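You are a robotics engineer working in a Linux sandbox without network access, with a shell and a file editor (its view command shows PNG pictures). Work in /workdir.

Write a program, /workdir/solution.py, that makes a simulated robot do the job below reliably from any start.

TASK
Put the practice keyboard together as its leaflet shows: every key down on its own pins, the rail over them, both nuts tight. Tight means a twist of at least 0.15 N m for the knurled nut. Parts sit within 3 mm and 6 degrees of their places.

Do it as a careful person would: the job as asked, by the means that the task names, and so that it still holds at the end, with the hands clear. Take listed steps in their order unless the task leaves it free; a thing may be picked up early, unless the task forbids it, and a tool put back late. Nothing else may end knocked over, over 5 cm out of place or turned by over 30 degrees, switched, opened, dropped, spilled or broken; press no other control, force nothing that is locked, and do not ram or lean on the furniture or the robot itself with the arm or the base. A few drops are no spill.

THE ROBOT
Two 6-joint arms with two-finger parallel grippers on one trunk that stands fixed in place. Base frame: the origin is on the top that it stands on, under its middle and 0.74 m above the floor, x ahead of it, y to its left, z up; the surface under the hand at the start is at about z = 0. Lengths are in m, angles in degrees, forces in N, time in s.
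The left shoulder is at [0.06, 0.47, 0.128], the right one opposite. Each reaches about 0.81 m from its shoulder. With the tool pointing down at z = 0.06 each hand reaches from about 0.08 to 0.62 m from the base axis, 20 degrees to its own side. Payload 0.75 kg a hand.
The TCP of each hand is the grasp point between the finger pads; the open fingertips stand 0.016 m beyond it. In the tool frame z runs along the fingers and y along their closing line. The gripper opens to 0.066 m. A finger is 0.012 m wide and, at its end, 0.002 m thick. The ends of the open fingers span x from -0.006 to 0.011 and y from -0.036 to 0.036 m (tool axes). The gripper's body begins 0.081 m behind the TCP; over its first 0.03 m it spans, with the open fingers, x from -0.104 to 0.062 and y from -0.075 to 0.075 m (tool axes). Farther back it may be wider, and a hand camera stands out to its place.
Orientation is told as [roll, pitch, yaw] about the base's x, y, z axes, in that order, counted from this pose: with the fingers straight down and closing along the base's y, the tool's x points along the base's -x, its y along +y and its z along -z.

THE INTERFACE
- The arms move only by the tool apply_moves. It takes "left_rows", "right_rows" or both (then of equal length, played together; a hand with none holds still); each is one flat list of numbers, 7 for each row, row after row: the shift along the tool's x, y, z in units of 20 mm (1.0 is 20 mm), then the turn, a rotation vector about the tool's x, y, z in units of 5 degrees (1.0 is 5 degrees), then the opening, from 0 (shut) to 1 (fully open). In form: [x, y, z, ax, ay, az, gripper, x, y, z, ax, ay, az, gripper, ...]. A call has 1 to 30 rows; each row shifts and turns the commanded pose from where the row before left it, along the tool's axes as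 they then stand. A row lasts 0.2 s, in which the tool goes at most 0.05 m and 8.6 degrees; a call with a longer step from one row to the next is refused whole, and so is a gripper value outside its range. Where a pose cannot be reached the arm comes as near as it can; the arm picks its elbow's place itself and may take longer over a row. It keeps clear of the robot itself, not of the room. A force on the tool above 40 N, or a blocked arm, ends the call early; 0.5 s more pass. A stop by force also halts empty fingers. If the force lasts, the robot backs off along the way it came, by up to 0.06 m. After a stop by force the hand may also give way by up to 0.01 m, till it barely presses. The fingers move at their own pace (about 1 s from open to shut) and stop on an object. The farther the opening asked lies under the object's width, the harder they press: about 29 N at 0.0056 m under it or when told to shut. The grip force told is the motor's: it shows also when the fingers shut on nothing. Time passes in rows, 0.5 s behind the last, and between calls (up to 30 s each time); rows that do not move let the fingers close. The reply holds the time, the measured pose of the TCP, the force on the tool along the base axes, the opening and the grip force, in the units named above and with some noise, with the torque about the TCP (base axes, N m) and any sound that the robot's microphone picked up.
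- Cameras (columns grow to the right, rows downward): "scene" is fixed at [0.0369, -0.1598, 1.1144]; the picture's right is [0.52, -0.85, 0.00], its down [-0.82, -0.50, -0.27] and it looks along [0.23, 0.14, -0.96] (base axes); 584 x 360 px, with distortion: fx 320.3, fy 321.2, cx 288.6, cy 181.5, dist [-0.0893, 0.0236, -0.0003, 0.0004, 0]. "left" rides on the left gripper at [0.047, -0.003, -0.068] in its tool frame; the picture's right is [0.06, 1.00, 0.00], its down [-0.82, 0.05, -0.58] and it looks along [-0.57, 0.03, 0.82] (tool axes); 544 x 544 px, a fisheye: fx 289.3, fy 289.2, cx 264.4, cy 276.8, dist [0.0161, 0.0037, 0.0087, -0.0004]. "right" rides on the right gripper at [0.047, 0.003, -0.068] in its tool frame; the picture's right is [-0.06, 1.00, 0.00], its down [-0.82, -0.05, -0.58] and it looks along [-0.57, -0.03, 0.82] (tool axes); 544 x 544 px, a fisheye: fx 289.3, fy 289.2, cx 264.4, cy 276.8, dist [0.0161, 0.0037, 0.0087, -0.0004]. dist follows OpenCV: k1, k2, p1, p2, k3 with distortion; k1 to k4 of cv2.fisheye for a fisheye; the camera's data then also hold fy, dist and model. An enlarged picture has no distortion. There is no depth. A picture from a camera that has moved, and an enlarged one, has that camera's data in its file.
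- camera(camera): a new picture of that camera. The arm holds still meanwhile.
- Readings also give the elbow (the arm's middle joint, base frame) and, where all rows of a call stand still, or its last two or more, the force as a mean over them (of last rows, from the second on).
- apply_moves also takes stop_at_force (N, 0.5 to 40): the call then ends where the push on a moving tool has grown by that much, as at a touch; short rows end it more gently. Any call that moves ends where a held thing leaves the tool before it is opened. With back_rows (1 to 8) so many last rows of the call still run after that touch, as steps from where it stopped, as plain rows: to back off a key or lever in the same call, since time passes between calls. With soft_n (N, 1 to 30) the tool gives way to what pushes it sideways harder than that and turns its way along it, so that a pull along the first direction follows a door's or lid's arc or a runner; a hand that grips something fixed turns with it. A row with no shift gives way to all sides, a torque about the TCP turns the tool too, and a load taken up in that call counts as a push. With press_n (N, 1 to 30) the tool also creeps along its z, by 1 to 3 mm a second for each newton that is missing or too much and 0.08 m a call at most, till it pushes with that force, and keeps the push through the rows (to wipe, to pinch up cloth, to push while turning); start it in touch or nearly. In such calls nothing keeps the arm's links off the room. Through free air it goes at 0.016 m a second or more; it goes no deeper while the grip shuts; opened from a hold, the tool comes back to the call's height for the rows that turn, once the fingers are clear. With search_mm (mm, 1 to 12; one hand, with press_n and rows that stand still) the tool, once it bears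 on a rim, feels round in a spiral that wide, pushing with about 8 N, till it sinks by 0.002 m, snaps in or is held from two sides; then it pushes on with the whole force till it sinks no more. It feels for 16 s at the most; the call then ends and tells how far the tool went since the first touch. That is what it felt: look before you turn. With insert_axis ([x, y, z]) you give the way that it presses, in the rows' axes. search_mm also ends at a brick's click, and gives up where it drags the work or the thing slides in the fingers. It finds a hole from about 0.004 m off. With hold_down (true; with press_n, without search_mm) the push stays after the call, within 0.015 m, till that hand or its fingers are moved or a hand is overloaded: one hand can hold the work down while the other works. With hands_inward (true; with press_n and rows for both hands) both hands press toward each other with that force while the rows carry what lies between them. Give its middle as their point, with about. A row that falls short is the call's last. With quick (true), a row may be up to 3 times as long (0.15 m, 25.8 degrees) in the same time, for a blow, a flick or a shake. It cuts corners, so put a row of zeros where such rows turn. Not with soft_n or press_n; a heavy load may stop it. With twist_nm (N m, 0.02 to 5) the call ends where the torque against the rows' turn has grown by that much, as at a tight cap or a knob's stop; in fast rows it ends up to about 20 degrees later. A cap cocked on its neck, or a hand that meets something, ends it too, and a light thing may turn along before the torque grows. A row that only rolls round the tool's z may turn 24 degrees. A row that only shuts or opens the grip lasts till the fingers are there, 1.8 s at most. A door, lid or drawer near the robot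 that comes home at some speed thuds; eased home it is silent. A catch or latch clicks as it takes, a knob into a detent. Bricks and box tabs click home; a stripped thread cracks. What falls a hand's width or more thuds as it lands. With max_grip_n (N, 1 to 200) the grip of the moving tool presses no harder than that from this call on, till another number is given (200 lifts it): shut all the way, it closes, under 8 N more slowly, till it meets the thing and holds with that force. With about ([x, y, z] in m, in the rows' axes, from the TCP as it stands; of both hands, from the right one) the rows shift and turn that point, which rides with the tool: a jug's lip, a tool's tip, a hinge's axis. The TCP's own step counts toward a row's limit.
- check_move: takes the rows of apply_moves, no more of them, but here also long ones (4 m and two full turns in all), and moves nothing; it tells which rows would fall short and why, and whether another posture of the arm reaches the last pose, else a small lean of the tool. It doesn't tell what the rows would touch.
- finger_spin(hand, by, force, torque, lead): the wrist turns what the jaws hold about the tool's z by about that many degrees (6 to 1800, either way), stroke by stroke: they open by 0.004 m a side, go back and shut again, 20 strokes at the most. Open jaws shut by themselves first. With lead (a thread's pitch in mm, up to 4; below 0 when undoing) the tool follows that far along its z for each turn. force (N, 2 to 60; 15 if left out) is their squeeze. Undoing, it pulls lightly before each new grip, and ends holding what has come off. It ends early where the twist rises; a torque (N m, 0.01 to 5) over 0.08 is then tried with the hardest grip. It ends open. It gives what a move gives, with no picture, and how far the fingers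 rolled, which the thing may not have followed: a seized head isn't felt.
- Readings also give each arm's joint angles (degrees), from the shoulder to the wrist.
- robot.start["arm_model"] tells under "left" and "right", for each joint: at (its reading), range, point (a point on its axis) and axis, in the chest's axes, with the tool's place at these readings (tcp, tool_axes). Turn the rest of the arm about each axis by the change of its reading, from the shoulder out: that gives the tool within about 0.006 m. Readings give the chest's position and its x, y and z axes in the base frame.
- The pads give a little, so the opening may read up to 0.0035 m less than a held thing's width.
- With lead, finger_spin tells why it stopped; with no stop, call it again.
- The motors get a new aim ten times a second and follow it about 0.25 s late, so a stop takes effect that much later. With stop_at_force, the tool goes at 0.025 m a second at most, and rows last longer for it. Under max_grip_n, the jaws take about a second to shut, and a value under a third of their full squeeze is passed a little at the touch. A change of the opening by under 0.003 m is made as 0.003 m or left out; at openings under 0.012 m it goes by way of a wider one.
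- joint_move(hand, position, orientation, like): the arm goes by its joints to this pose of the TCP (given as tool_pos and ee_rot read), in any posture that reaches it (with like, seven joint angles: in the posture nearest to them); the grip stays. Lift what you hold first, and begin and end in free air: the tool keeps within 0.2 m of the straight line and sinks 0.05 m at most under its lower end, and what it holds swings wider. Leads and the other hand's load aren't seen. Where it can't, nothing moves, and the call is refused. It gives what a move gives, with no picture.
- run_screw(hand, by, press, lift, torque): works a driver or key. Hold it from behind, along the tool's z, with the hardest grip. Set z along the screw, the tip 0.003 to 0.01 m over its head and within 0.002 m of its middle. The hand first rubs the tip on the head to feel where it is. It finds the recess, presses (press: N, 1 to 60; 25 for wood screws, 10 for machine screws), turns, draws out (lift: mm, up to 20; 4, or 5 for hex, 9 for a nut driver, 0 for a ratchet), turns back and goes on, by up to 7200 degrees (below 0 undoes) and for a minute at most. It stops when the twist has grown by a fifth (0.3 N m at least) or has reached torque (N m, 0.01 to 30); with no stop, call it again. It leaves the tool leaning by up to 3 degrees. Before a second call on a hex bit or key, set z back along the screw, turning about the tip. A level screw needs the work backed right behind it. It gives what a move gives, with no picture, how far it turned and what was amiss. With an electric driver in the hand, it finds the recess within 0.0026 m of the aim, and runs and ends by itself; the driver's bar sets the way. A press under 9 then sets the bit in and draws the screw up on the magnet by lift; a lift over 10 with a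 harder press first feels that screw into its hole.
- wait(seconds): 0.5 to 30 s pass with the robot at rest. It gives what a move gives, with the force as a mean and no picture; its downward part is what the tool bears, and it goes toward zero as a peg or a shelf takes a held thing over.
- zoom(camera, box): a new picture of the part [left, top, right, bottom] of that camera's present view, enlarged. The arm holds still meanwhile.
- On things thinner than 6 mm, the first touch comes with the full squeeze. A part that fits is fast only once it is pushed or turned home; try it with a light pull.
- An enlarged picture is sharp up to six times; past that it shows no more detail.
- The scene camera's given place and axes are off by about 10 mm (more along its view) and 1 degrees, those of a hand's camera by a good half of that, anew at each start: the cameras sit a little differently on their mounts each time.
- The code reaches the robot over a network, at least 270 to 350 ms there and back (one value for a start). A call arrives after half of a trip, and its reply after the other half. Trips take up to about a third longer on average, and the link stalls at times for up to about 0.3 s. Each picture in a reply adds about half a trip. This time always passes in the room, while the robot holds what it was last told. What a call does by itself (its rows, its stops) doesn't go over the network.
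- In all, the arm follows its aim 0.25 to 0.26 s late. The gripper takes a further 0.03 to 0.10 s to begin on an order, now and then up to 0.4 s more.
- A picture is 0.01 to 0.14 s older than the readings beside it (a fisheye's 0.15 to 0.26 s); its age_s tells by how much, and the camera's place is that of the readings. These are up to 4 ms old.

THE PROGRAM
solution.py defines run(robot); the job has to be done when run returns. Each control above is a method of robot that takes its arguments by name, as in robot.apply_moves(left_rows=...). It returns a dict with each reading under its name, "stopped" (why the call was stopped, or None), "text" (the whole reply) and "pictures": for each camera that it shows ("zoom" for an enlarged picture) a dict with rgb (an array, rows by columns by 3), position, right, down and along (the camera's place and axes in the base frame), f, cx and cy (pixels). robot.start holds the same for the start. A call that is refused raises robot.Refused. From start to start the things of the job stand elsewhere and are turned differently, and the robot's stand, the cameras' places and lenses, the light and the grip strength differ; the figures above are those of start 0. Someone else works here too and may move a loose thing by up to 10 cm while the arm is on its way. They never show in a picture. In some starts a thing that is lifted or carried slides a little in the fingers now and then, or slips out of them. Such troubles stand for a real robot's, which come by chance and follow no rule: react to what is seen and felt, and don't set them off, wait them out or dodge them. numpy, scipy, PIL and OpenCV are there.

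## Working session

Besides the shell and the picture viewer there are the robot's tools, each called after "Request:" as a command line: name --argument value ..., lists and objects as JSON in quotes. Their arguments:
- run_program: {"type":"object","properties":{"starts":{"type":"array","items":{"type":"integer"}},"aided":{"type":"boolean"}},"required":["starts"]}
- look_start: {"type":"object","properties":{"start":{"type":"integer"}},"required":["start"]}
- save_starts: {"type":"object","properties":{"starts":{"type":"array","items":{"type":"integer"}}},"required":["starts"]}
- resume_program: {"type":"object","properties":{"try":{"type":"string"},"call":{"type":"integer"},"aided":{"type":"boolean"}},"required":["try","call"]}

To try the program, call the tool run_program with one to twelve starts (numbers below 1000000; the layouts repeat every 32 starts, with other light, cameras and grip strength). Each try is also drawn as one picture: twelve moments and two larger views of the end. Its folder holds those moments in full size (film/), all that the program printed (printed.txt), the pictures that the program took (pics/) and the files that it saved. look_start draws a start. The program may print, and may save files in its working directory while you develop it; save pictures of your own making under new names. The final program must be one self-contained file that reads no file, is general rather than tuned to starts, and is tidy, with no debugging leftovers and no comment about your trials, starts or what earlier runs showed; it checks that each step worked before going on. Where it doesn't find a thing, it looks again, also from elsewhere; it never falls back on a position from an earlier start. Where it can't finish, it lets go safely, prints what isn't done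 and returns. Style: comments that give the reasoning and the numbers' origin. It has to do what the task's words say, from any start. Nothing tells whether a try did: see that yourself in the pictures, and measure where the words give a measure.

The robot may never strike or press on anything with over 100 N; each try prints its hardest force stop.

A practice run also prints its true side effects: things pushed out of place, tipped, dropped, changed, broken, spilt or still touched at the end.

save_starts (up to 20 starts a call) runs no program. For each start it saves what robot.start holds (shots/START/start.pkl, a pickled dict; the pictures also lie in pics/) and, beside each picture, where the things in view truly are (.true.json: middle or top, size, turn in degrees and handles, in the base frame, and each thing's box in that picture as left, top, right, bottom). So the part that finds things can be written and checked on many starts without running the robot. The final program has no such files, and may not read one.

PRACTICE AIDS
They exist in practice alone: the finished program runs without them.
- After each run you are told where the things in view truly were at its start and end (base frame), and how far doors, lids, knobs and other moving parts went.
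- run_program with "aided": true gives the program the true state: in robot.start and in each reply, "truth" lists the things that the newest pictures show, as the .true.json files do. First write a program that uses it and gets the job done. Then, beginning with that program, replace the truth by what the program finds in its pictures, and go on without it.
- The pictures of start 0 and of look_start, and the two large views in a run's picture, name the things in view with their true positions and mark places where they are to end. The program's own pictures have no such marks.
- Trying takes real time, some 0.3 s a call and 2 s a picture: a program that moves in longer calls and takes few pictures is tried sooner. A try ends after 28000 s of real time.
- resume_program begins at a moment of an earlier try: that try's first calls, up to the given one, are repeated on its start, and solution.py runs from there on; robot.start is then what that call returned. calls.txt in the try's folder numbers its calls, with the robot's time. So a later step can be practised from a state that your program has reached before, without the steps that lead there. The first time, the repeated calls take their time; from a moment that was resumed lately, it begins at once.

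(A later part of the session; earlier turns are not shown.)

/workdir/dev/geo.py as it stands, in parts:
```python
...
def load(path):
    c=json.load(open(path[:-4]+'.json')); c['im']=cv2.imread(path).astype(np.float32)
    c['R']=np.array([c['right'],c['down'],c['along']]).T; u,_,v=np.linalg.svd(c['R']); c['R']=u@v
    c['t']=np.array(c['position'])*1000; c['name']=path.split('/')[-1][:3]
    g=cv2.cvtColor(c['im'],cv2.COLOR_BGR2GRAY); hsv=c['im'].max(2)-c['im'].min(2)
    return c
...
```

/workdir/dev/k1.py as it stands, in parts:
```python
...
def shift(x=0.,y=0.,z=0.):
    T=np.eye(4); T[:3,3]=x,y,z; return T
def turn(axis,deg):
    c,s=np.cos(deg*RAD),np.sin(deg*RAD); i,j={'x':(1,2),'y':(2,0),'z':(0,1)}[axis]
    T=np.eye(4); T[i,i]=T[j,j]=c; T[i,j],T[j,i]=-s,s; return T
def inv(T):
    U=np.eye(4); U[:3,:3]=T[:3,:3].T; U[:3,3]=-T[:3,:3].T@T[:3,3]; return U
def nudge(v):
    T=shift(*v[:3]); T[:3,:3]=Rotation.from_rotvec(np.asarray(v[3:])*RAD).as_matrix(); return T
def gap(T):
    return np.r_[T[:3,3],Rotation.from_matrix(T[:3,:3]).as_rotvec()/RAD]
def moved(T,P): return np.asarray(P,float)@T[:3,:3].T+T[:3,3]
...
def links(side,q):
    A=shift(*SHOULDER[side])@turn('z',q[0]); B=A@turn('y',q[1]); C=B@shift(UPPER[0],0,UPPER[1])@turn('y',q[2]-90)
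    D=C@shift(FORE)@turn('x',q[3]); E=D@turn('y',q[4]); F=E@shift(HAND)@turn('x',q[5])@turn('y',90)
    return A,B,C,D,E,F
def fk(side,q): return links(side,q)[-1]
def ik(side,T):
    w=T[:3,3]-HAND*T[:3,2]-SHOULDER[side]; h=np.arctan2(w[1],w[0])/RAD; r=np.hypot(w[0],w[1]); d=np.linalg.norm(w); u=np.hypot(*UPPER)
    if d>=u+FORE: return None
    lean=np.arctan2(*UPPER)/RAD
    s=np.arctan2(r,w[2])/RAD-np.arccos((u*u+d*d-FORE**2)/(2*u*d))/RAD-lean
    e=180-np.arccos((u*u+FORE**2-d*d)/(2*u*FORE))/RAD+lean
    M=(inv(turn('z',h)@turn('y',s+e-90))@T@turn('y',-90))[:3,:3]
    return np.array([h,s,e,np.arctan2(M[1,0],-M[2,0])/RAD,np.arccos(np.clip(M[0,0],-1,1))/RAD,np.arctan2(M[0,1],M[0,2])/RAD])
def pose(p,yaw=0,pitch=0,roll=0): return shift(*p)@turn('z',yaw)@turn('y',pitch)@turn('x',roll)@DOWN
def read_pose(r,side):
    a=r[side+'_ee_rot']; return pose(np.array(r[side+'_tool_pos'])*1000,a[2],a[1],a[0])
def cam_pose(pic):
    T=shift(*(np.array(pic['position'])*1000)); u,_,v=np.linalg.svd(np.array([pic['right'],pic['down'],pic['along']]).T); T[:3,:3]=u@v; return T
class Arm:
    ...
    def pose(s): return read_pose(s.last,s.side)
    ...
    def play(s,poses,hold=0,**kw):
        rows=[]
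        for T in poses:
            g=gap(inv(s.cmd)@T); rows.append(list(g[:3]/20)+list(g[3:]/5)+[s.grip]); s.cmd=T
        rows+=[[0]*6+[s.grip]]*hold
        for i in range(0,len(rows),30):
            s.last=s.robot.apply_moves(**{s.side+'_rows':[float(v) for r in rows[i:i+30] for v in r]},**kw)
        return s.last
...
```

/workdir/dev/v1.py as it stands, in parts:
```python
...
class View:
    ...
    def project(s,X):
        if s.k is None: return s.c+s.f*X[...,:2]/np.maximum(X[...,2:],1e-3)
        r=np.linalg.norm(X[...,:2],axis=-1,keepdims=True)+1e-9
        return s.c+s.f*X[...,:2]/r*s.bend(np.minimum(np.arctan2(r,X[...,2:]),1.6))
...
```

View /workdir/pics/a.png

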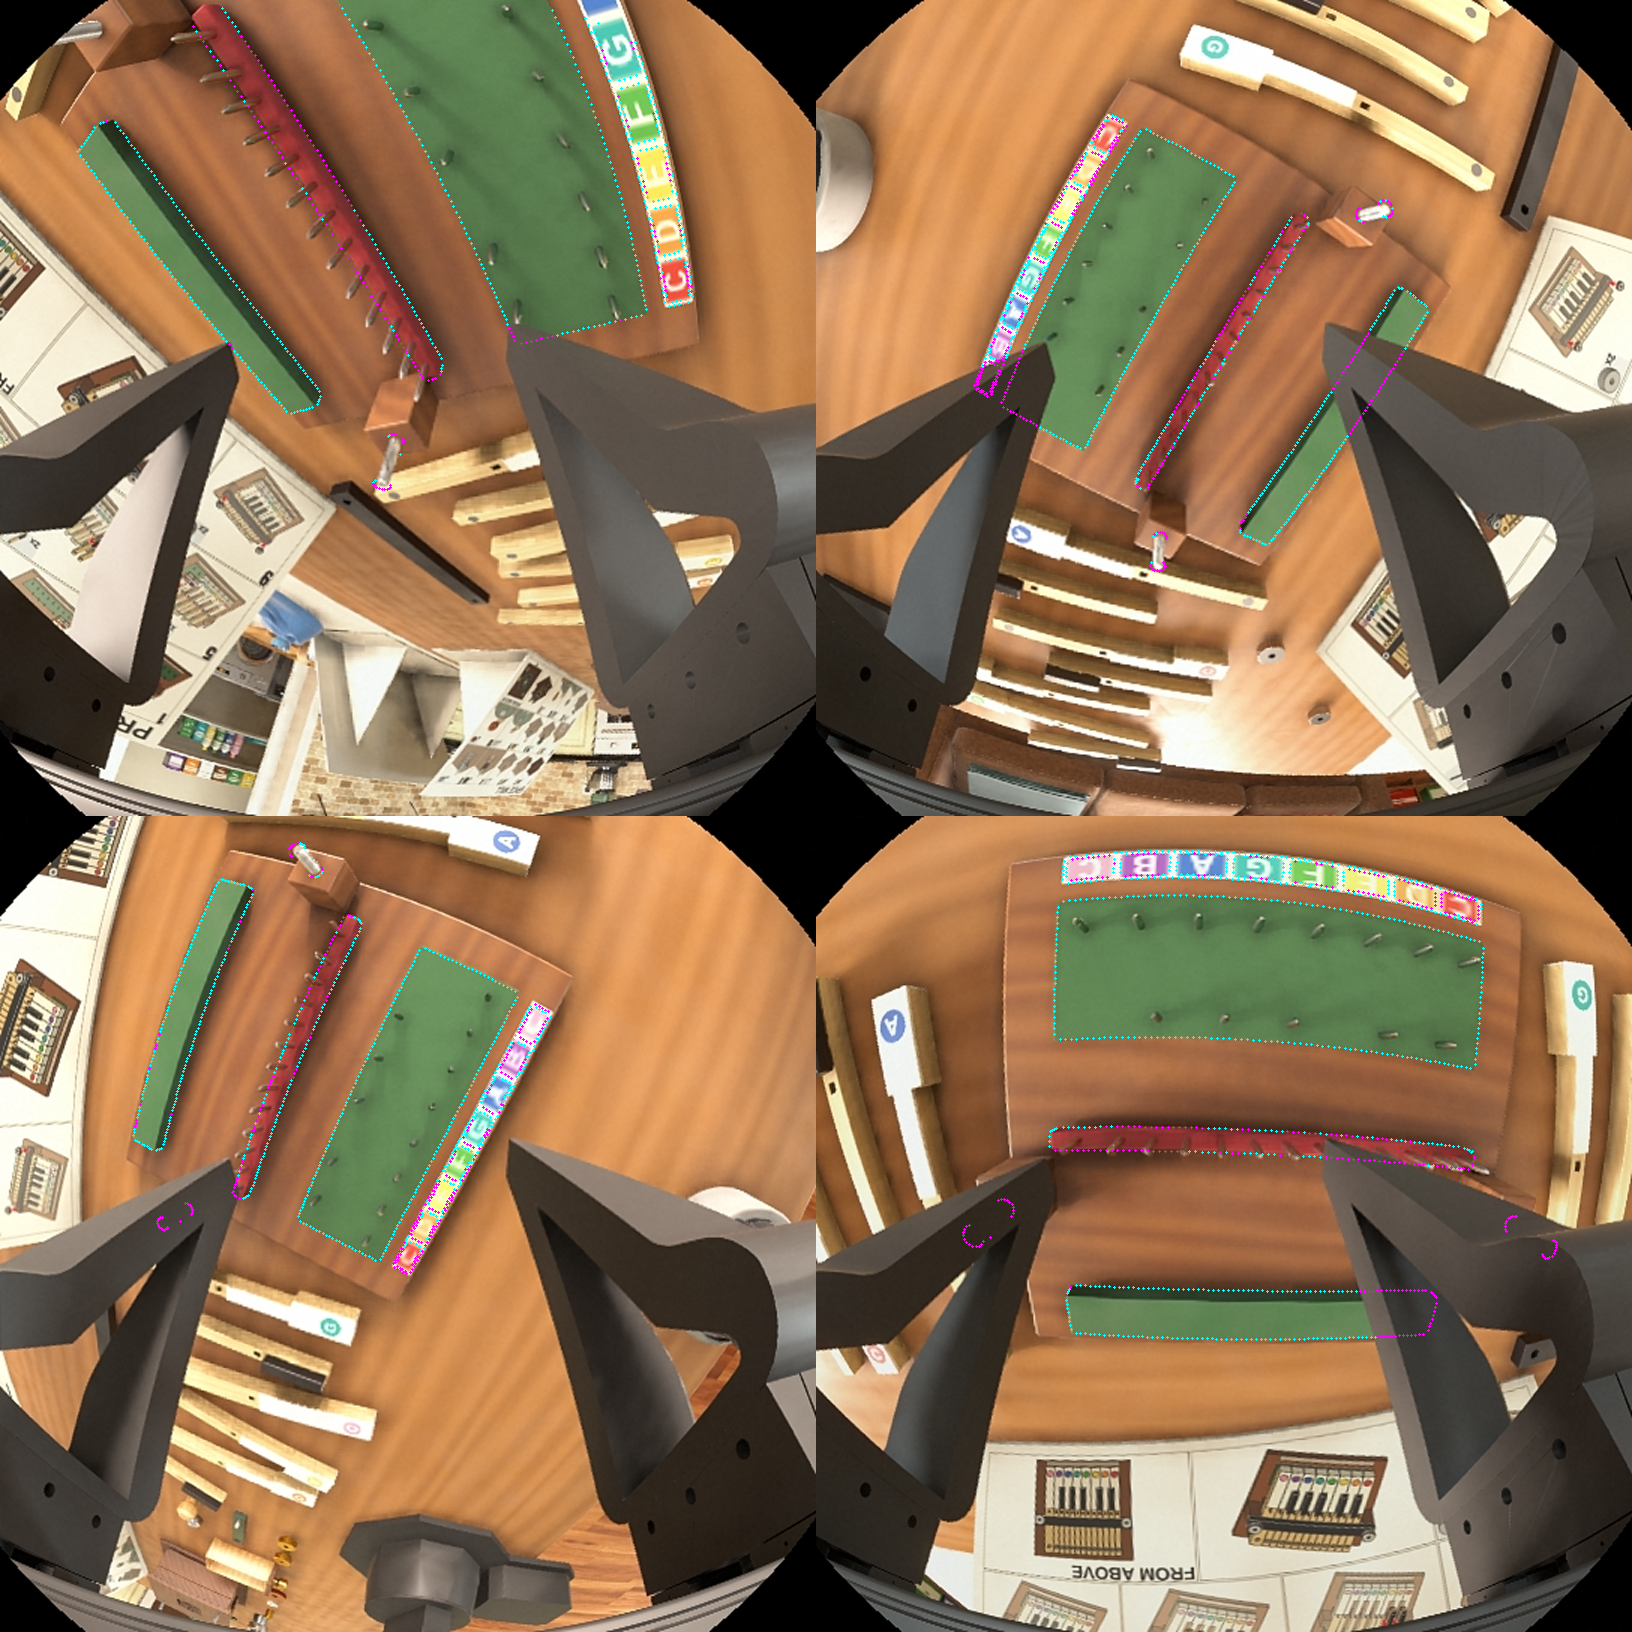

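```bash
cd /workdir; cat > dev/t2.py <<'EOF'
exec(open('dev/k1.py').read().split('if __name__')[0])
from scipy.optimize import least_squares
log=pickle.load(open('dev/cal0.pkl','rb'))
def gravity(side,q):
    L=links(side,q); ax=[L[0][:3,2],L[1][:3,1],L[2][:3,1],L[3][:3,0],L[4][:3,1],L[5][:3,2]]; org=[l[:3,3] for l in L]
    ms=[(1,moved(L[1],[20,0,200]),0.8),(2,moved(L[2],[150,0,0]),0.7),(4,moved(L[4],[90,0,0]),0.8)]
    return np.array([sum(np.cross(p-org[j],[0,0,-9.81e-3*m])@ax[j] for k,p,m in ms if k>=j) for j in range(6)])
for side in ('right','left'):
    L=[l for l in log if l['side']==side]
    rel=np.array([gap(inv(read_pose(l['read'],side))@cam_pose(l['pic'])) for l in L])
    print(side,'mount',np.median(rel,0),rel.std(0))
    M=nudge(np.median(rel,0))
    for l in L:
        l['qr']=ik(side,cam_pose(l['pic'])@inv(M)); l['qc']=ik(side,l['cmd']); l['g']=gravity(side,l['qr'])
    def pred(x,l):
        q=l['qr']+x[12:18]+x[18:24]*l['g']+x[24:30]*np.tanh(l['g']/0.02)+x[30:36]*np.clip((l['qc']-l['qr'])/0.3,-1,1)
        return inv(fk(side,q)@M@nudge(x[6:12]))@shift(305,-25,0)@turn('z',-99)@nudge(x[:6])
    for name,sd in (('offsets',[1e-4]*18),('+flex',[3]*6+[1e-4]*12),('+flex+gravity play',[3]*6+[2]*6+[1e-4]*6),('+dir play',[3]*6+[2]*12)):
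        SD=np.array([1,1,.3,.05,.05,.5]+[5]*3+[1]*3+[3]*6+sd)
        def res(x): return np.r_[np.concatenate([gap(inv(pred(x,l))@l['T'])/([0.3]*3+[0.15]*3) for l in L]),x/SD]
        s=least_squares(res,np.zeros(36),x_scale=SD,loss='soft_l1')
        r=np.array([gap(inv(pred(s.x,l))@l['T']) for l in L])
        print(name,'rms cal',r[:22].std(0),'steps',r[22:].std(0)); print(s.x.reshape(6,6))
        if name=='+flex': keep=r
    if side=='right':
        for l,r in list(zip(L,keep))[22:]: print(l['tag'].ljust(6),'lag',l['qc']-l['qr'],'res',r)
EOF
python3 dev/t2.py
```

```text
right mount [ 47.87   3.71 -68.94 -26.95 -28.58  90.22] [0.71 0.38 0.22 0.07 0.05 0.04]
offsets rms cal [0.3  0.23 0.25 0.22 0.32 0.11] steps [0.13 0.12 0.13 0.05 0.05 0.02]
[[-5.91  0.64  0.18  0.17 -0.35  0.7 ]
 [ 7.43  1.58 -6.33 -0.69 -0.05  0.  ]
 [-0.95  0.15  0.07  4.09 -1.33  1.76]
 [ 0.    0.   -0.    0.   -0.   -0.  ]
 [-0.    0.    0.    0.   -0.   -0.  ]
 [ 0.   -0.    0.   -0.    0.    0.  ]]
+flex rms cal [0.3  0.22 0.32 0.22 0.31 0.11] steps [0.14 0.12 0.12 0.05 0.05 0.02]
[[-4.4   0.6   0.17  0.05 -0.43  0.52]
 [ 7.4   1.46 -6.26 -0.68 -0.04  0.01]
 [-1.06 -0.1   1.73  4.18 -1.31  1.81]
 [-0.    0.01 -0.42  0.31  0.24 -0.  ]
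 [ 0.   -0.    0.    0.    0.    0.  ]
 [ 0.   -0.   -0.   -0.    0.    0.  ]]
+flex+gravity play rms cal [0.3  0.22 0.32 0.22 0.31 0.11] steps [0.14 0.12 0.12 0.05 0.05 0.02]
[[-4.4   0.6   0.17  0.06 -0.44  0.54]
 [ 7.39  1.46 -6.28 -0.68 -0.05  0.01]
 [-1.06 -0.06  1.19  4.18 -1.31  1.8 ]
 [ 0.    0.01 -0.41  0.25  0.23 -0.  ]
 [ 0.   -0.03  0.51  0.01  0.   -0.  ]
 [ 0.   -0.   -0.   -0.    0.    0.  ]]
+dir play rms cal [0.27 0.19 0.33 0.22 0.32 0.11] steps [0.14 0.12 0.12 0.05 0.05 0.03]
[[-4.55  0.6   0.17  0.06 -0.42  0.52]
 [ 7.39  1.44 -6.15 -0.68 -0.04  0.01]
 [-1.05 -0.06  1.18  4.19 -1.28  1.83]
 [-0.    0.01 -0.41  0.29  0.2  -0.  ]
 [ 0.   -0.03  0.5   0.    0.01 -0.  ]
 [ 0.02 -0.01 -0.   -0.01  0.01  0.05]]
start  lag [-0.14 -1.65  0.94  0.46 -0.46  0.49] res [-0.11  0.08 -0.14 -0.06  0.05  0.02]
j0 2   lag [-0.11 -1.47  0.82  0.45 -0.37  0.01] res [0.22 0.11 0.02 0.02 0.07 0.  ]
j0 1   lag [-0.04 -1.45  0.84  0.37 -0.43  0.01] res [ 0.13  0.02 -0.03 -0.06  0.02  0.03]
j0 0   lag [-0.09 -1.36  0.55  0.31 -0.07  0.07] res [ 0.19 -0.01 -0.24 -0.08  0.2  -0.03]
j0 -1  lag [ 0.04 -1.33  0.6   0.22 -0.13  0.1 ] res [-0.03  0.04 -0.04 -0.1   0.07 -0.  ]
j0 -2  lag [-0.14 -1.31  0.62  0.28 -0.38  0.07] res [-0.18 -0.13  0.03  0.05 -0.05  0.07]
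j0 -1  lag [ 0.18 -1.26  0.38  0.28  0.02  0.06] res [ 0.11 -0.04  0.11 -0.02  0.13 -0.03]
j0 0   lag [ 0.06 -1.21  0.31  0.36 -0.06 -0.02] res [0.03 0.1  0.04 0.   0.04 0.  ]
j1 2   lag [ 0.05  0.12  0.36  0.35 -0.11 -0.05] res [-0.02 -0.14  0.02 -0.07 -0.    0.01]
j1 1   lag [ 0.07 -0.9   0.39  0.27 -0.18  0.04] res [-0.05  0.06  0.04 -0.05 -0.02  0.01]
j1 0   lag [ 0.07 -1.62  0.38  0.31 -0.27  0.05] res [ 0.    0.1   0.25 -0.03 -0.03  0.04]
j1 -1  lag [ 0.06 -1.74  0.36  0.3  -0.13  0.06] res [-0.15  0.01 -0.01  0.05 -0.02  0.04]
j1 -2  lag [ 0.06 -1.52  0.31  0.24 -0.09  0.06] res [-0.12  0.06  0.2   0.04  0.08  0.03]
j1 -1  lag [ 0.05 -0.5   0.36  0.31 -0.    0.04] res [-0.01 -0.07 -0.05  0.07  0.1   0.01]
j1 0   lag [ 0.07 -0.26  0.36  0.32 -0.14  0.04] res [ 0.28  0.06  0.29  0.05  0.02 -0.  ]
j2 2   lag [ 0.09 -0.45  1.48  0.34 -0.4   0.07] res [ 0.17  0.24  0.2  -0.05  0.07  0.01]
j2 1   lag [ 0.09 -0.48  0.48  0.34 -0.4   0.07] res [ 0.1   0.25  0.27 -0.02  0.05  0.02]
j2 0   lag [ 0.09 -0.56  0.34  0.36 -0.3   0.08] res [-0.06  0.2   0.01 -0.05  0.02  0.05]
j2 -1  lag [ 0.03 -0.54  0.16  0.32 -0.31  0.  ] res [-0.06 -0.29  0.06  0.01  0.04  0.03]
j2 -2  lag [ 0.07 -0.54  0.01  0.36 -0.25  0.08] res [ 0.06  0.07 -0.02  0.04 -0.02  0.03]
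j2 -1  lag [ 0.07 -0.55  1.    0.32 -0.29  0.06] res [-0.06  0.04  0.03  0.05 -0.1   0.01]
j2 0   lag [ 0.05 -0.53  1.    0.32 -0.27  0.04] res [ 0.08 -0.1   0.26  0.13  0.03  0.04]
j3 2   lag [ 0.06 -0.58  0.76  0.51 -0.23  0.02] res [-0.09  0.19  0.03 -0.03  0.03 -0.01]
j3 1   lag [ 0.07 -0.57  0.67  0.05 -0.16  0.04] res [ 0.15  0.09 -0.2   0.    0.02  0.  ]
j3 0   lag [ 0.07 -0.58  0.64  0.07 -0.12 -0.03] res [-0.15  0.21  0.14  0.08 -0.01  0.03]
j3 -1  lag [ 0.09 -0.56  0.62  0.18 -0.18  0.11] res [ 0.01 -0.04  0.04  0.01  0.    0.06]
j3 -2  lag [ 0.12 -0.55  0.58 -0.08 -0.16  0.13] res [ 0.06  0.17 -0.09 -0.04  0.02  0.03]
j3 -1  lag [ 0.09 -0.48  0.48  0.47 -0.19  0.1 ] res [ 0.32 -0.13  0.1   0.06  0.06  0.  ]
j3 0   lag [ 0.08 -0.53  0.52  0.44 -0.19  0.08] res [ 0.11 -0.05 -0.05  0.01  0.03  0.01]
j4 2   lag [ 0.06 -0.56  0.58  0.39 -0.23  0.01] res [ 0.15 -0.1  -0.03 -0.08  0.01  0.02]
j4 1   lag [ 0.06 -0.54  0.55  0.38 -0.43  0.03] res [ 0.04 -0.   -0.02 -0.05  0.04  0.04]
j4 0   lag [ 0.05 -0.47  0.46  0.38 -0.55  0.03] res [ 0.26 -0.17  0.14  0.01  0.01  0.04]
j4 -1  lag [ 0.05 -0.54  0.53  0.39 -0.47  0.04] res [-0.04  0.06 -0.04 -0.05 -0.04  0.03]
j4 -2  lag [ 0.04 -0.56  0.52  0.25 -0.36  0.28] res [-0.33  0.14 -0.09  0.01  0.05  0.01]
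j4 -1  lag [ 0.03 -0.5   0.48  0.25  0.1   0.27] res [-0.07 -0.21  0.21  0.03  0.03  0.01]
j4 0   lag [ 0.04 -0.53  0.49  0.34 -0.1   0.23] res [-0.04 -0.02 -0.11  0.01 -0.06  0.02]
j5 2   lag [ 0.03 -0.51  0.54  0.32 -0.56  0.09] res [ 0.01 -0.03  0.27 -0.01  0.06  0.02]
j5 1   lag [ 0.04 -0.52  0.56  0.3  -0.28 -0.25] res [-0.08  0.05  0.15 -0.04 -0.04 -0.01]
j5 0   lag [ 0.05 -0.53  0.57  0.28 -0.28 -0.13] res [ 0.21 -0.03  0.09 -0.01 -0.02  0.04]
j5 -1  lag [ 0.02 -0.55  0.59  0.24 -0.37 -0.15] res [-0.13 -0.06  0.09 -0.02  0.01  0.01]
j5 -2  lag [-0.07 -0.5   0.52  0.45 -0.31 -0.62] res [ 0.09 -0.2   0.09 -0.03 -0.01  0.01]
j5 -1  lag [-0.07 -0.53  0.57  0.46 -0.3  -0.01] res [-0.14  0.1   0.07  0.01  0.04  0.02]
j5 0   lag [-0.06 -0.49  0.49  0.43 -0.29  0.15] res [ 0.1  -0.05  0.11  0.    0.02  0.02]
left mount [ 47.04  -2.76 -68.21 -28.15 -26.5   83.64] [0.16 0.17 0.16 0.04 0.05 0.04]
offsets rms cal [0.23 0.17 0.2  0.15 0.15 0.05] steps [0.17 0.12 0.1  0.04 0.05 0.02]
[[-1.2  -1.34  0.17 -0.06  0.09  1.3 ]
 [ 0.1   2.5  -0.43 -0.39 -0.36 -0.55]
 [ 1.5   0.25  0.13 -2.22  2.17 -2.22]
 [ 0.   -0.    0.   -0.    0.    0.  ]
 [ 0.    0.    0.   -0.    0.   -0.  ]
 [ 0.   -0.    0.    0.    0.    0.  ]]
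+flex rms cal [0.24 0.19 0.2  0.12 0.16 0.05] steps [0.17 0.13 0.1  0.04 0.05 0.02]
[[-0.16 -0.4   0.09 -0.02  0.03  1.34]
 [ 0.03  2.68 -0.76 -0.4  -0.34 -0.54]
 [ 1.52  0.77 -0.07 -2.23  2.16 -2.25]
 [-0.   -0.04 -0.03 -0.33  0.14 -0.  ]
 [ 0.    0.   -0.    0.   -0.    0.  ]
 [ 0.   -0.    0.    0.   -0.    0.  ]]
+flex+gravity play rms cal [0.25 0.18 0.2  0.13 0.16 0.05] steps [0.17 0.13 0.1  0.04 0.05 0.02]
[[-0.18 -0.42  0.09 -0.02  0.03  1.33]
 [ 0.03  2.67 -0.76 -0.4  -0.34 -0.53]
 [ 1.52  0.53 -0.05 -2.23  2.16 -2.24]
 [-0.   -0.04 -0.03 -0.37  0.14 -0.  ]
 [-0.    0.23 -0.02  0.01  0.   -0.  ]
 [ 0.   -0.    0.    0.   -0.    0.  ]]
+dir play rms cal [0.24 0.18 0.19 0.13 0.16 0.05] steps [0.17 0.13 0.1  0.04 0.05 0.02]
[[-0.2  -0.43  0.09 -0.02  0.03  1.31]
 [ 0.04  2.68 -0.76 -0.4  -0.34 -0.53]
 [ 1.51  0.53 -0.16 -2.23  2.17 -2.22]
 [ 0.   -0.04  0.01 -0.37  0.13 -0.  ]
 [ 0.    0.23 -0.07  0.01 -0.    0.  ]
 [ 0.01  0.    0.01  0.01  0.01  0.  ]]
```

```bash
cd /workdir; cat > dev/t3.py <<'EOF'
exec(open('dev/k1.py').read().split('if __name__')[0])
log=pickle.load(open('dev/cal0.pkl','rb'))
for l in log[:26:2]+log[30:38]+log[65:75]:
    side=l['side']; T=read_pose(l['read'],side)
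    q=ik(side,T); ja=np.array(l['read'][side+'_joint angles'])[[0,1,3,4,5,6]]*([1]*6 if side=='right' else [-1,1,1,-1,1,-1])
    print(side,l['tag'],q,(q-ja),gap(inv(T)@cam_pose(l['pic']))[:3],ik(side,l['cmd'])-q)
EOF
python3 dev/t3.py
```

```text
right cal [ 71.84  30.62  68.63 -20.81  75.23  15.13] [-0.06  0.02  0.03 -0.01 -0.07  0.03] [ 46.38   3.96 -68.99] [-0.09 -0.29  0.22  0.35 -0.56 -0.22]
right cal [ 60.71  24.05  67.52   6.68  77.66 120.48] [ 0.01  0.05  0.02 -0.02 -0.04  0.08] [ 48.33   2.73 -68.91] [-0.02 -0.14  0.15  0.58 -0.37  0.09]
right cal [68.92 18.64 71.83 -6.36 85.08 17.08] [ 0.02  0.04  0.03  0.04 -0.02 -0.02] [ 47.     4.23 -69.28] [ 0.11 -0.08 -0.03  0.36 -0.34 -0.14]
right cal [53.36 22.33 77.59  6.1  72.29  1.78] [-0.04  0.03 -0.01  0.   -0.11  0.08] [ 47.01   4.22 -68.98] [-0.16 -1.56  1.25  0.52 -0.8   0.01]
right cal [ 54.29  37.54  43.75  17.03 104.68  49.58] [-0.01 -0.06  0.05  0.03 -0.12  0.08] [ 47.91   3.9  -68.54] [-0.03 -2.05  1.01  0.32 -0.59 -0.08]
right cal [ 37.91  12.81  93.51  26.13  66.96 -55.87] [ 0.01  0.01  0.01  0.03 -0.04  0.03] [ 46.04   3.55 -68.7 ] [-0.18 -1.11  0.79  0.48 -0.54 -0.4 ]
right cal [67.36 24.86 63.72 -6.87 84.65 23.18] [-0.04 -0.04  0.02  0.03 -0.05 -0.02] [ 46.96   4.01 -69.2 ] [ 0.21 -0.25  0.27  0.06 -0.27  0.4 ]
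right cal [ 53.9   36.66  57.51   9.08  96.29 -53.46] [ 0.   -0.04  0.01  0.08 -0.11 -0.06] [ 45.79   3.71 -68.79] [-0.11 -1.81  1.27  0.45 -0.54 -0.26]
right cal [50.49  8.98 91.81 16.98 70.97 33.85] [-0.01  0.08  0.01 -0.02 -0.03  0.15] [ 47.67   3.61 -68.78] [ 0.2  -1.18 -0.28  0.11  0.06 -0.22]
right cal [ 60.3   21.65  77.87   6.66  67.64 114.74] [ 0.    0.05  0.07 -0.04 -0.06  0.14] [ 48.38   2.69 -68.76] [-0.18  0.04  0.48  0.58 -0.52  0.3 ]
right cal [ 63.16  20.15  67.56   4.69  86.49 105.94] [ 0.06 -0.05  0.06 -0.11 -0.01  0.04] [ 48.59   3.21 -68.88] [-0.23  0.03 -0.19  0.67  0.15  0.37]
right start [55.07 30.82 68.36  7.67 87.84 53.6 ] [ 0.07  0.02  0.06 -0.13 -0.06  0.  ] [ 47.61   3.82 -68.89] [-0.17 -1.63  0.93  0.51 -0.51  0.5 ]
right j0 1 [55.94 30.63 68.48  7.78 87.78 54.07] [ 0.04 -0.07  0.08 -0.02 -0.02  0.07] [ 47.8    3.88 -68.95] [-0.04 -1.43  0.81  0.39 -0.45  0.03]
right j1 2 [54.84 31.06 68.93  7.76 87.45 54.14] [ 0.04 -0.04  0.03 -0.04 -0.05  0.04] [ 48.     3.9  -68.88] [ 0.06  0.14  0.36  0.41 -0.12 -0.04]
right j1 1 [54.82 31.11 68.88  7.91 87.58 54.01] [ 0.02  0.01 -0.02  0.01 -0.02  0.01] [ 47.87   3.86 -68.98] [ 0.08 -0.92  0.41  0.27 -0.25  0.09]
right j1 0 [54.84 30.78 68.99  7.86 87.52 54.07] [ 0.04 -0.12  0.09 -0.04 -0.08  0.07] [ 47.73   3.69 -69.11] [ 0.06 -1.59  0.3   0.31 -0.19  0.03]
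right j1 -1 [54.82 30.01 68.82  7.9  87.55 53.99] [ 0.02  0.01 -0.08 -0.   -0.05 -0.01] [ 48.02   3.58 -68.89] [ 0.07 -1.81  0.47  0.28 -0.22  0.11]
right j1 -2 [54.82 28.83 68.91  7.98 87.47 54.04] [ 0.02  0.03  0.01 -0.02 -0.03  0.04] [ 48.13   3.55 -69.49] [ 0.07 -1.64  0.37  0.19 -0.14  0.06]
right j1 -1 [54.82 28.71 68.87  7.88 87.44 54.06] [ 0.02  0.01 -0.03 -0.02  0.04  0.06] [ 48.02   3.86 -68.61] [ 0.08 -0.51  0.42  0.3  -0.11  0.04]
right j1 0 [54.83 29.54 68.83  7.89 87.5  54.07] [ 0.03  0.04  0.03 -0.01  0.    0.07] [ 47.95   3.36 -69.06] [ 0.06 -0.34  0.46  0.29 -0.17  0.03]
right j2 2 [54.85 29.68 69.73  7.83 87.76 54.03] [ 0.05 -0.02  0.03 -0.07 -0.04  0.03] [ 47.64   3.38 -68.86] [ 0.04 -0.48  1.56  0.35 -0.42  0.06]
left cal [ -57.6    31.9    58.46   -9.25   74.81 -144.96] [-0.    0.1  -0.04  0.05  0.11 -0.06] [ 47.02  -2.89 -68.23] [ 0.01  0.6  -0.77 -0.5  -0.18  0.05]
left cal [-56.26  28.22  61.68 -17.56  82.   -95.93] [-0.06  0.02  0.08  0.14 -0.1  -0.13] [ 47.05  -2.88 -68.48] [ 0.27 -1.45  0.73 -0.64 -0.05  0.53]
left cal [-67.18  21.06  84.91  13.09  60.1  -51.81] [ 0.02 -0.04  0.01 -0.01 -0.   -0.01] [ 47.45  -2.67 -67.97] [ 0.12 -1.14  0.42 -0.3  -0.49  0.41]
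left cal [ -66.32   17.93   83.67   -3.14   62.62 -100.23] [-0.02 -0.07  0.07  0.06 -0.08 -0.13] [ 46.96  -3.1  -68.01] [ 0.23 -0.86 -0.59 -0.4   0.13  0.14]
left cal [-77.64  37.35  51.5   24.31  90.52 -69.28] [ 0.06 -0.05  0.1   0.01 -0.08 -0.08] [ 47.14  -2.84 -68.5 ] [ 0.05  0.37 -0.52 -0.09  0.09  0.4 ]
left cal [ -67.     19.35   77.11   -1.84   72.39 -106.46] [-0.    0.05 -0.09  0.06  0.09 -0.16] [ 46.9   -2.43 -68.29] [ 0.39 -1.16  0.36 -0.52 -0.26  0.36]
left cal [-55.12  27.56  68.86 -15.91  73.24 -58.52] [-0.02 -0.04 -0.04  0.09  0.04 -0.02] [ 47.04  -2.59 -67.95] [ 0.17  0.53 -0.47 -0.51  0.04  0.56]
left cal [-71.99  33.33  53.4   13.05  84.72 -18.28] [ 0.01  0.03  0.    0.05  0.02 -0.08] [ 47.05  -2.85 -68.15] [ 0.05  0.09  0.15  0.04 -0.4   0.24]
left cal [-53.66  35.81  55.19 -15.26  79.16 -26.5 ] [-0.06  0.01 -0.11  0.04 -0.04 -0.1 ] [ 47.09  -2.41 -68.11] [ 0.1   0.2   0.5  -0.46 -0.68  0.25]
left cal [-80.85  33.7   64.56  22.45  79.06 -31.75] [-0.05 -0.    0.06  0.05 -0.14 -0.05] [ 47.18  -2.74 -68.33] [ 0.09 -1.44  0.56 -0.25 -0.13  0.01]
```

```bash
cd /workdir; cat > dev/t3.py <<'EOF'
exec(open('dev/k1.py').read().split('if __name__')[0])
from scipy.optimize import least_squares
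log=pickle.load(open('dev/cal0.pkl','rb'))
for side in ('right','left'):
    L=[l for l in log if l['side']==side and l['tag']=='cal']
    def res(x): return np.concatenate([gap(inv(shift(*x[6:])@read_pose(l['read'],side)@nudge(x[:6]))@cam_pose(l['pic']))*[1,1,1,3,3,3] for l in L])
    s=least_squares(res,[47,0,-68,-27,-27,87,0,0,0]); print(side,s.x,s.fun.reshape(-1,6).std(0))
    d=[]
    for st in range(32):
        r=pickle.load(open(f'shots/{st}/start.pkl','rb')); U=read_pose(r,side)@nudge(s.x[:6]); C=cam_pose(r['pictures'][side]); d.append(np.r_[C[:3,3]-U[:3,3],gap(inv(U)@C)[3:]])
    print(np.mean(d,0),np.std(d,0))
EOF
python3 dev/t3.py; sed -e "s/l\['qr'\]=ik(side,cam_pose(l\['pic'\])@inv(M))/l['qr']=ik(side,read_pose(l['read'],side))/" dev/t2.py | python3 - | grep -A4 "^+flex rms"
```

```text
right [ 47.14   2.79 -68.69 -26.88 -28.59  90.2   -0.82   1.     0.34] [0.18 0.13 0.16 0.17 0.19 0.13]
[-0.16  0.28  0.24  0.04  0.03  0.01] [0.99 0.86 0.53 0.04 0.05 0.06]
left [ 47.1   -2.75 -68.65 -28.13 -26.51  83.66   0.04   0.    -0.44] [0.17 0.15 0.15 0.14 0.15 0.12]
[ 0.08  0.02 -0.54  0.05  0.02 -0.03] [0.13 0.15 0.19 0.05 0.06 0.05]
+flex rms cal [0.27 0.2  0.25 0.21 0.31 0.1 ] steps [0.2  0.15 0.16 0.05 0.07 0.05]
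[[-3.86  0.62  0.16  0.04 -0.41  0.63]
 [ 6.57  1.92 -5.27 -0.6  -0.06  0.  ]
 [-0.97 -0.32  1.14  4.14 -1.31  1.8 ]
 [ 0.    0.03 -0.23  0.3   0.1   0.  ]
--
+flex rms cal [0.28 0.17 0.21 0.13 0.16 0.07] steps [0.15 0.17 0.16 0.05 0.06 0.04]
[[-0.16 -0.39  0.1  -0.04  0.02  1.38]
 [ 0.03  2.78 -1.09 -0.35 -0.35 -0.54]
 [ 1.53  0.83  0.11 -2.19  2.09 -2.28]
 [ 0.   -0.04 -0.07 -0.39  0.16 -0.  ]
```

```bash
cd /workdir; cat > dev/a1.py <<'EOF'
from scipy.optimize import least_squares
MOUNT={'left':nudge([47,-2.75,-68.4,-28.13,-26.51,83.66]),'right':nudge([47,2.75,-68.4,-26.88,-28.59,90.2])}
def gravity(side,q):
    L=links(side,q); ax=[L[0][:3,2],L[1][:3,1],L[2][:3,1],L[3][:3,0],L[4][:3,1],L[5][:3,2]]; org=[l[:3,3] for l in L]
    ms=[(1,moved(L[1],[20,0,200]),0.8),(2,moved(L[2],[150,0,0]),0.7),(4,moved(L[4],[90,0,0]),0.8)]
    return np.array([sum(np.cross(p-org[j],[0,0,-9.81e-3*m])@ax[j] for k,p,m in ms if k>=j) for j in range(6)])
class CArm(Arm):
    def __init__(s,robot,side,off,mount):
        Arm.__init__(s,robot,side); s.off=np.array(off); s.M=MOUNT[side]@nudge(mount)
        s.lag=np.array([[-0.12,-1.5,0.0,0.05,-0.45,-0.3],[0.12,0.1,1.0,0.45,0.0,0.3]])
        if side=='left': s.lag[:,3]=[-0.45,-0.05]
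        s.log=[]
    def tool(s): return fk(s.side,s.q()+s.off)
    def cam(s): return s.tool()@s.M
    def step(s,qt,n=None,hold=0,dead=(0.03,0.03,0.05,0.1,0.1,0.1),**kw):
        q=s.q(); c=ik(s.side,s.cmd); e=qt-q; up=(e>0).astype(int); go=abs(e)>dead
        c1=np.where(go,qt+s.lag[up,np.arange(6)],c); c0=np.where(go,q+s.lag[up,np.arange(6)],c)
        if n is None: n=int(np.ceil(abs(e).max()/3))
        s.play([fk(s.side,c0+(c1-c0)*(i+1)/n) for i in range(n)],hold,**kw)
        q2=s.q(); m=(q2-q)*np.sign(e)>0.15
        for j in np.flatnonzero(m&go): s.lag[up[j],j]=c1[j]-q2[j]
        s.log.append((qt,q,c,c1,q2))
    def to(s,T,tol=0.5,tries=5,verbose=True,**kw):
        qt=ik(s.side,T)-s.off
        for i in range(tries):
            s.step(qt,**kw); g=gap(inv(T)@s.tool())
            if verbose: print(s.side,i,'err',g,'dq',s.q()-qt,'lag',ik(s.side,s.cmd)-s.q(),s.last['stopped'])
            if np.linalg.norm(g[:3])<tol and abs(g[3:]).max()<0.4: break
    def zoom(s,P,half):
        X=moved(inv(s.cam()),P); v=View(s.robot.start['pictures'][s.side]); h=289*half/np.linalg.norm(X)
        u=np.clip(v.project(X),h,544-h)
        return s.robot.zoom(camera=s.side,box=[int(u[0]-h),int(u[1]-h),int(u[0]+h),int(u[1]+h)])['pictures']['zoom']
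def eye(P,dist,yaw,pitch,roll=0):
    T=pose([0,0,0],yaw,pitch,roll); T[:3,3]=np.array(P)-dist*T[:3,:3]@[-0.34,0,0.94]-T[:3,:3]@[47,0,-68]; return T
EOF
cat > dev/t4.py <<'EOF'
exec(open('dev/k1.py').read().split('if __name__')[0]); exec(open('dev/v1.py').read()); exec(open('dev/a1.py').read())
log=pickle.load(open('dev/cal0.pkl','rb'))
for side in ('right','left'):
    L=[l for l in log if l['side']==side][:23]
    for l in L: l['qr']=ik(side,read_pose(l['read'],side))
    def pred(x,l): return inv(fk(side,l['qr']+x[12:18])@MOUNT[side]@nudge(x[6:12]))@shift(305,-25,0)@turn('z',-99)@nudge(x[:6])
    SD=np.array([1,1,.3,.05,.05,.5]+[5]*3+[.6]*3+[3]*6)
    def res(x): return np.r_[np.concatenate([gap(inv(pred(x,l))@l['T'])/([0.3]*3+[0.15]*3) for l in L]),x/SD]
    s=least_squares(res,np.zeros(18),x_scale=SD); print(s.x[:6]); print(side,s.x[12:].round(2).tolist(),s.x[6:12].round(2).tolist())
EOF
python3 dev/t4.py
```

```text
[-5.08  2.09  0.56  0.09 -0.19  0.56]
right [-1.08, -0.19, 0.29, 4.15, -1.48, 1.74] [6.78, 1.72, -5.75, -0.54, 0.13, 0.08]
[-1.07 -1.44  0.1  -0.05  0.02  1.31]
left [1.47, 0.15, 0.28, -2.16, 2.05, -2.46] [-0.06, 2.19, -0.24, -0.33, -0.39, -0.39]
```

```bash
cd /workdir; cat > dev/mk.sh <<'EOF'
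#!/bin/bash
( sed '/^if __name__/,$d' dev/k1.py; cat dev/v1.py dev/a1.py; cat ) > solution.py
EOF
chmod +x dev/mk.sh; dev/mk.sh <<'EOF'
def run(robot):
    log=[]
    R=CArm(robot,'right',[-1.08,-0.19,0.29,4.15,-1.48,1.74],[6.78,1.72,-5.75,-0.54,0.13,0.08]); L=CArm(robot,'left',[1.47,0.15,0.28,-2.16,2.05,-2.46],[-0.06,2.19,-0.24,-0.33,-0.39,-0.39])
    def snap(a,tag,P=None,half=None):
        p=robot.camera(camera=a.side)['pictures'][a.side] if P is None else a.zoom(P,half)
        log.append(dict(side=a.side,tag=tag,cam=a.cam(),tool=a.tool(),pic=p))
    things=[(R,'blue',320,-193,-90),(R,'sharp',268,-243,-87),(R,'red',324,-293,94),(R,'purple',280,-387,-84),(R,'green',299,-454,-93),(L,'teal',333,150,-87),(L,'pink',292,255,-82),(L,'yellow',308,327,-101),(L,'orange',320,385,-90)]
    for a,n,x,y,yaw in things:
        K=shift(x,y,18)@turn('z',yaw)
        for pitch,roll in ((20,0),(10,-25 if a is R else 25))[:2 if n in('blue','sharp','teal') else 1]:
            a.to(eye([x,y,18],200,0,pitch,roll),tries=1,hold=1,verbose=False)
            snap(a,n,[x,y,18],115)
            if n in ('blue','sharp','teal'):
                for d in (-60,0,60): snap(a,n,moved(K,[0,d,0]),45)
    L.to(eye([475,265,12],220,-90,15),tries=1,hold=1,verbose=False)
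    for d in (-100,100): snap(L,'rail',[475,265+d,12],30)
    snap(L,'rail',[475,265,12],130)
    R.to(eye([571,-351,12],150,0,0),tries=1,hold=1,verbose=False); snap(R,'nut',[571,-351,7],25)
    R.to(eye([571,-351,12],150,0,-35),tries=1,hold=1,verbose=False); snap(R,'nut',[571,-351,7],25)
    R.to(pose([308,-193,130]),tries=1,verbose=False); snap(R,'hover')
    R.grip=0.5
    R.to(pose([308,-193,60])); snap(R,'low')
    R.to(pose([308,-193,26])); snap(R,'down')
    R.grip=0; R.play([],hold=1); print(R.last['text']); snap(R,'shut')
    R.to(pose([308,-193,100]),tries=2); snap(R,'up'); print(R.last['right_opening'])
    R.to(pose([300,-60,110],-9),tries=2); snap(R,'bed')
    R.to(pose([300,-60,65],-9),tries=4); snap(R,'bed')
    R.to(pose([300,-60,65],-9,15),tries=4); snap(R,'bed15')
    R.to(pose([300,-100,150],0),tries=1)
    R.to(pose([250,-80,200],0,0,75),tries=1); 
    L.to(pose([300,250,200],0),tries=1)
    L.to(pose([250,170,210],-90,-50),tries=1,hold=1)
    snap(L,'under')
    c=moved(R.tool(),[0,0,26])
    for d in (-70,0,70): snap(L,'under',c+[d,0,0],45)
    R.to(pose([250,-80,200],0,0,55),tries=1,hold=1); 
    for d in (-70,0): snap(L,'under',moved(R.tool(),[0,0,26])+[d,0,0],35)
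    pickle.dump((log,R.log,L.log),open('log.pkl','wb'))
EOF
```

```text
(no output)
```

Request:
run_program --starts '[0]'

```text
start 0: the program ran to its end; ended at 133 s after 96 calls; force stops 0; side effects: pk note9 is still touched; picture: runs/007_start0/film.png
truly, at the start (base frame, m): key bed middle [0.305, -0.025, 0.038], turned -99.0 degrees; red dot key middle [0.324, -0.293, 0.009], turned 94.0 degrees; sharp key middle [0.318, 0.201, 0.014], turned -89.0 degrees; orange dot key middle [0.32, 0.385, 0.009], turned -90.0 degrees; sharp key middle [0.268, -0.243, 0.014], turned -87.0 degrees; yellow dot key middle [0.308, 0.327, 0.009], turned -101.0 degrees; green dot key middle [0.299, -0.454, 0.009], turned -93.0 degrees; sharp key middle [0.354, -0.505, 0.014], turned 100.0 degrees; teal dot key middle [0.333, 0.15, 0.009], turned -87.0 degrees; sharp key middle [0.4, 0.46, 0.014], turned -106.0 degrees; blue dot key middle [0.32, -0.193, 0.009], turned -90.0 degrees; sharp key middle [0.354, -0.339, 0.014], turned -87.0 degrees; purple dot key middle [0.28, -0.387, 0.009], turned -84.0 degrees; pink dot key middle [0.292, 0.255, 0.009], turned -82.0 degrees; key stop rail middle [0.475, 0.265, 0.006], turned -90.0 degrees; knurled nut middle [0.571, -0.351, 0.007], turned 68.0 degrees
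truly, at the end (base frame, m): key bed middle [0.305, -0.025, 0.038], turned -99.0 degrees; red dot key middle [0.324, -0.293, 0.009], turned 94.0 degrees; sharp key middle [0.318, 0.201, 0.014], turned -89.0 degrees; orange dot key middle [0.32, 0.385, 0.009], turned -90.0 degrees; sharp key middle [0.268, -0.243, 0.014], turned -87.0 degrees; yellow dot key middle [0.308, 0.327, 0.009], turned -101.0 degrees; green dot key middle [0.299, -0.454, 0.009], turned -93.0 degrees; sharp key middle [0.354, -0.505, 0.014], turned 100.0 degrees; teal dot key middle [0.333, 0.15, 0.009], turned -87.0 degrees; sharp key middle [0.4, 0.46, 0.014], turned -106.0 degrees; blue dot key middle [0.258, -0.079, 0.192], turned -90.0 degrees; sharp key middle [0.354, -0.339, 0.014], turned -87.0 degrees; purple dot key middle [0.28, -0.387, 0.009], turned -84.0 degrees; pink dot key middle [0.292, 0.255, 0.009], turned -82.0 degrees; key stop rail middle [0.475, 0.265, 0.006], turned -90.0 degrees; knurled nut middle [0.518, -0.368, 0.007], turned 65.0 degrees
low a turn about the tool's z of: [130.0, -220.0]
chest position: [0.0, 0.0, 0.1281]
chest axes: [[1.0, 0.0, 0.0], [0.0, 1.0, 0.0], [0.0, 0.0, 1.0]]
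right 0 err [ 0.8   0.47  2.   -0.06  0.34 -0.33] dq [-0.02  0.23  0.11  0.32 -0.15 -0.47] lag [ 0.15 -1.01 -0.33 -0.15  0.21  0.38] None
right 1 err [ 0.65  0.27 -0.76 -0.06  0.1   0.26] dq [ 0.04 -0.08 -0.04  0.12  0.15  0.25] lag [ 0.09 -0.93 -0.29  0.05  0.06 -0.16] None
0.0116
right 0 err [-0.02 -0.14  1.44  0.38 -0.07 -0.66] dq [ 0.08  0.27 -0.15 -0.21  0.21 -0.54] lag [ 0.05  0.07 -0.14  0.26 -0.15  0.38] None
right 1 err [ 0.22  0.13  1.24  0.42 -0.02  0.13] dq [ 0.1   0.33 -0.3  -0.18  0.35  0.27] lag [-0.09 -1.26  0.86  0.54 -0.53  0.11] None
right 0 err [ 1.13  0.62 -7.15  0.05 -0.22  0.07] dq [ 0.25 -0.45 -0.68 -0.24  1.11  0.39] lag [-0.23  0.53  1.25  0.6  -1.29 -0.48] None
right 1 err [ 2.33  1.49 -4.9  -0.35 -0.32 -0.09] dq [ 0.4  -0.51 -0.14 -0.19  0.21  0.37] lag [-0.38  1.03  1.39  0.54 -1.5  -0.46] None
right 2 err [ 2.23  1.71 -4.94 -0.55 -0.32 -0.19] dq [ 0.37 -0.59 -0.01 -0.11 -0.03  0.21] lag [-0.35  1.12  1.4   0.47 -1.47 -0.3 ] None
right 3 err [ 2.26  2.01 -4.95 -0.65 -0.32 -0.19] dq [ 0.37 -0.6   0.01 -0.07 -0.13  0.2 ] lag [-0.35  1.13  1.38  0.42 -1.37 -0.51] None
right 0 err [-1.66  2.12 -7.51 -1.13 -0.63  0.04] dq [-0.24 -0.65 -0.35 -0.05 -0.27  0.05] lag [ 0.26  1.18  0.21  0.41  0.12 -0.35] None
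right 1 err [ 0.54  1.64 -2.27 -0.45  0.14 -0.13] dq [-0.05 -0.08 -0.3   0.33  0.06 -0.15] lag [ 0.1   1.26  1.69  0.03  0.06 -0.15] None
right 2 err [ 0.78  1.51 -2.12 -0.45  0.24 -0.13] dq [-0.06 -0.09 -0.26  0.41  0.08 -0.19] lag [ 0.17  1.34  1.65 -0.16  0.05  0.3 ] None
right 3 err [ 0.96  1.38 -2.07 -0.45  0.24 -0.13] dq [-0.05 -0.12 -0.19  0.42  0.05 -0.18] lag [ 0.16  1.38  1.58 -0.16  0.08  0.29] None
right 0 err [ 1.98 -2.65  7.1   0.73  0.91 -0.26] dq [-0.13  0.35  0.86  0.36 -0.1  -0.46] lag [ 0.24 -1.28  0.53 -0.11  0.16  0.11] None
right 0 err [ 0.11 -0.14 -0.27  0.87 -0.77 -0.02] dq [ 0.5  -0.64  0.05 -0.48 -1.7   0.85] lag [-0.24 -0.63  0.48  0.88  0.23 -0.74] None
left 0 err [-0.12  0.24 -0.76 -0.03 -0.02  0.2 ] dq [ 0.02 -0.03 -0.12  0.04  0.15  0.22] lag [-0.15 -0.5   0.15  0.14 -0.07 -0.35] None
left 0 err [-0.32 -3.32 -0.48  0.06 -0.06  0.78] dq [-0.4  -0.55  0.38  0.1  -0.15  0.36] lag [ 0.19  0.05 -0.23  0.03  0.08 -0.32] None
right 0 err [ 4.56 -7.52  1.2   0.81  0.91  0.16] dq [-0.   -0.03  0.99 -0.01  0.56 -0.34] lag [ 0.24 -0.6  -0.78 -0.1  -0.33  0.45] None
```

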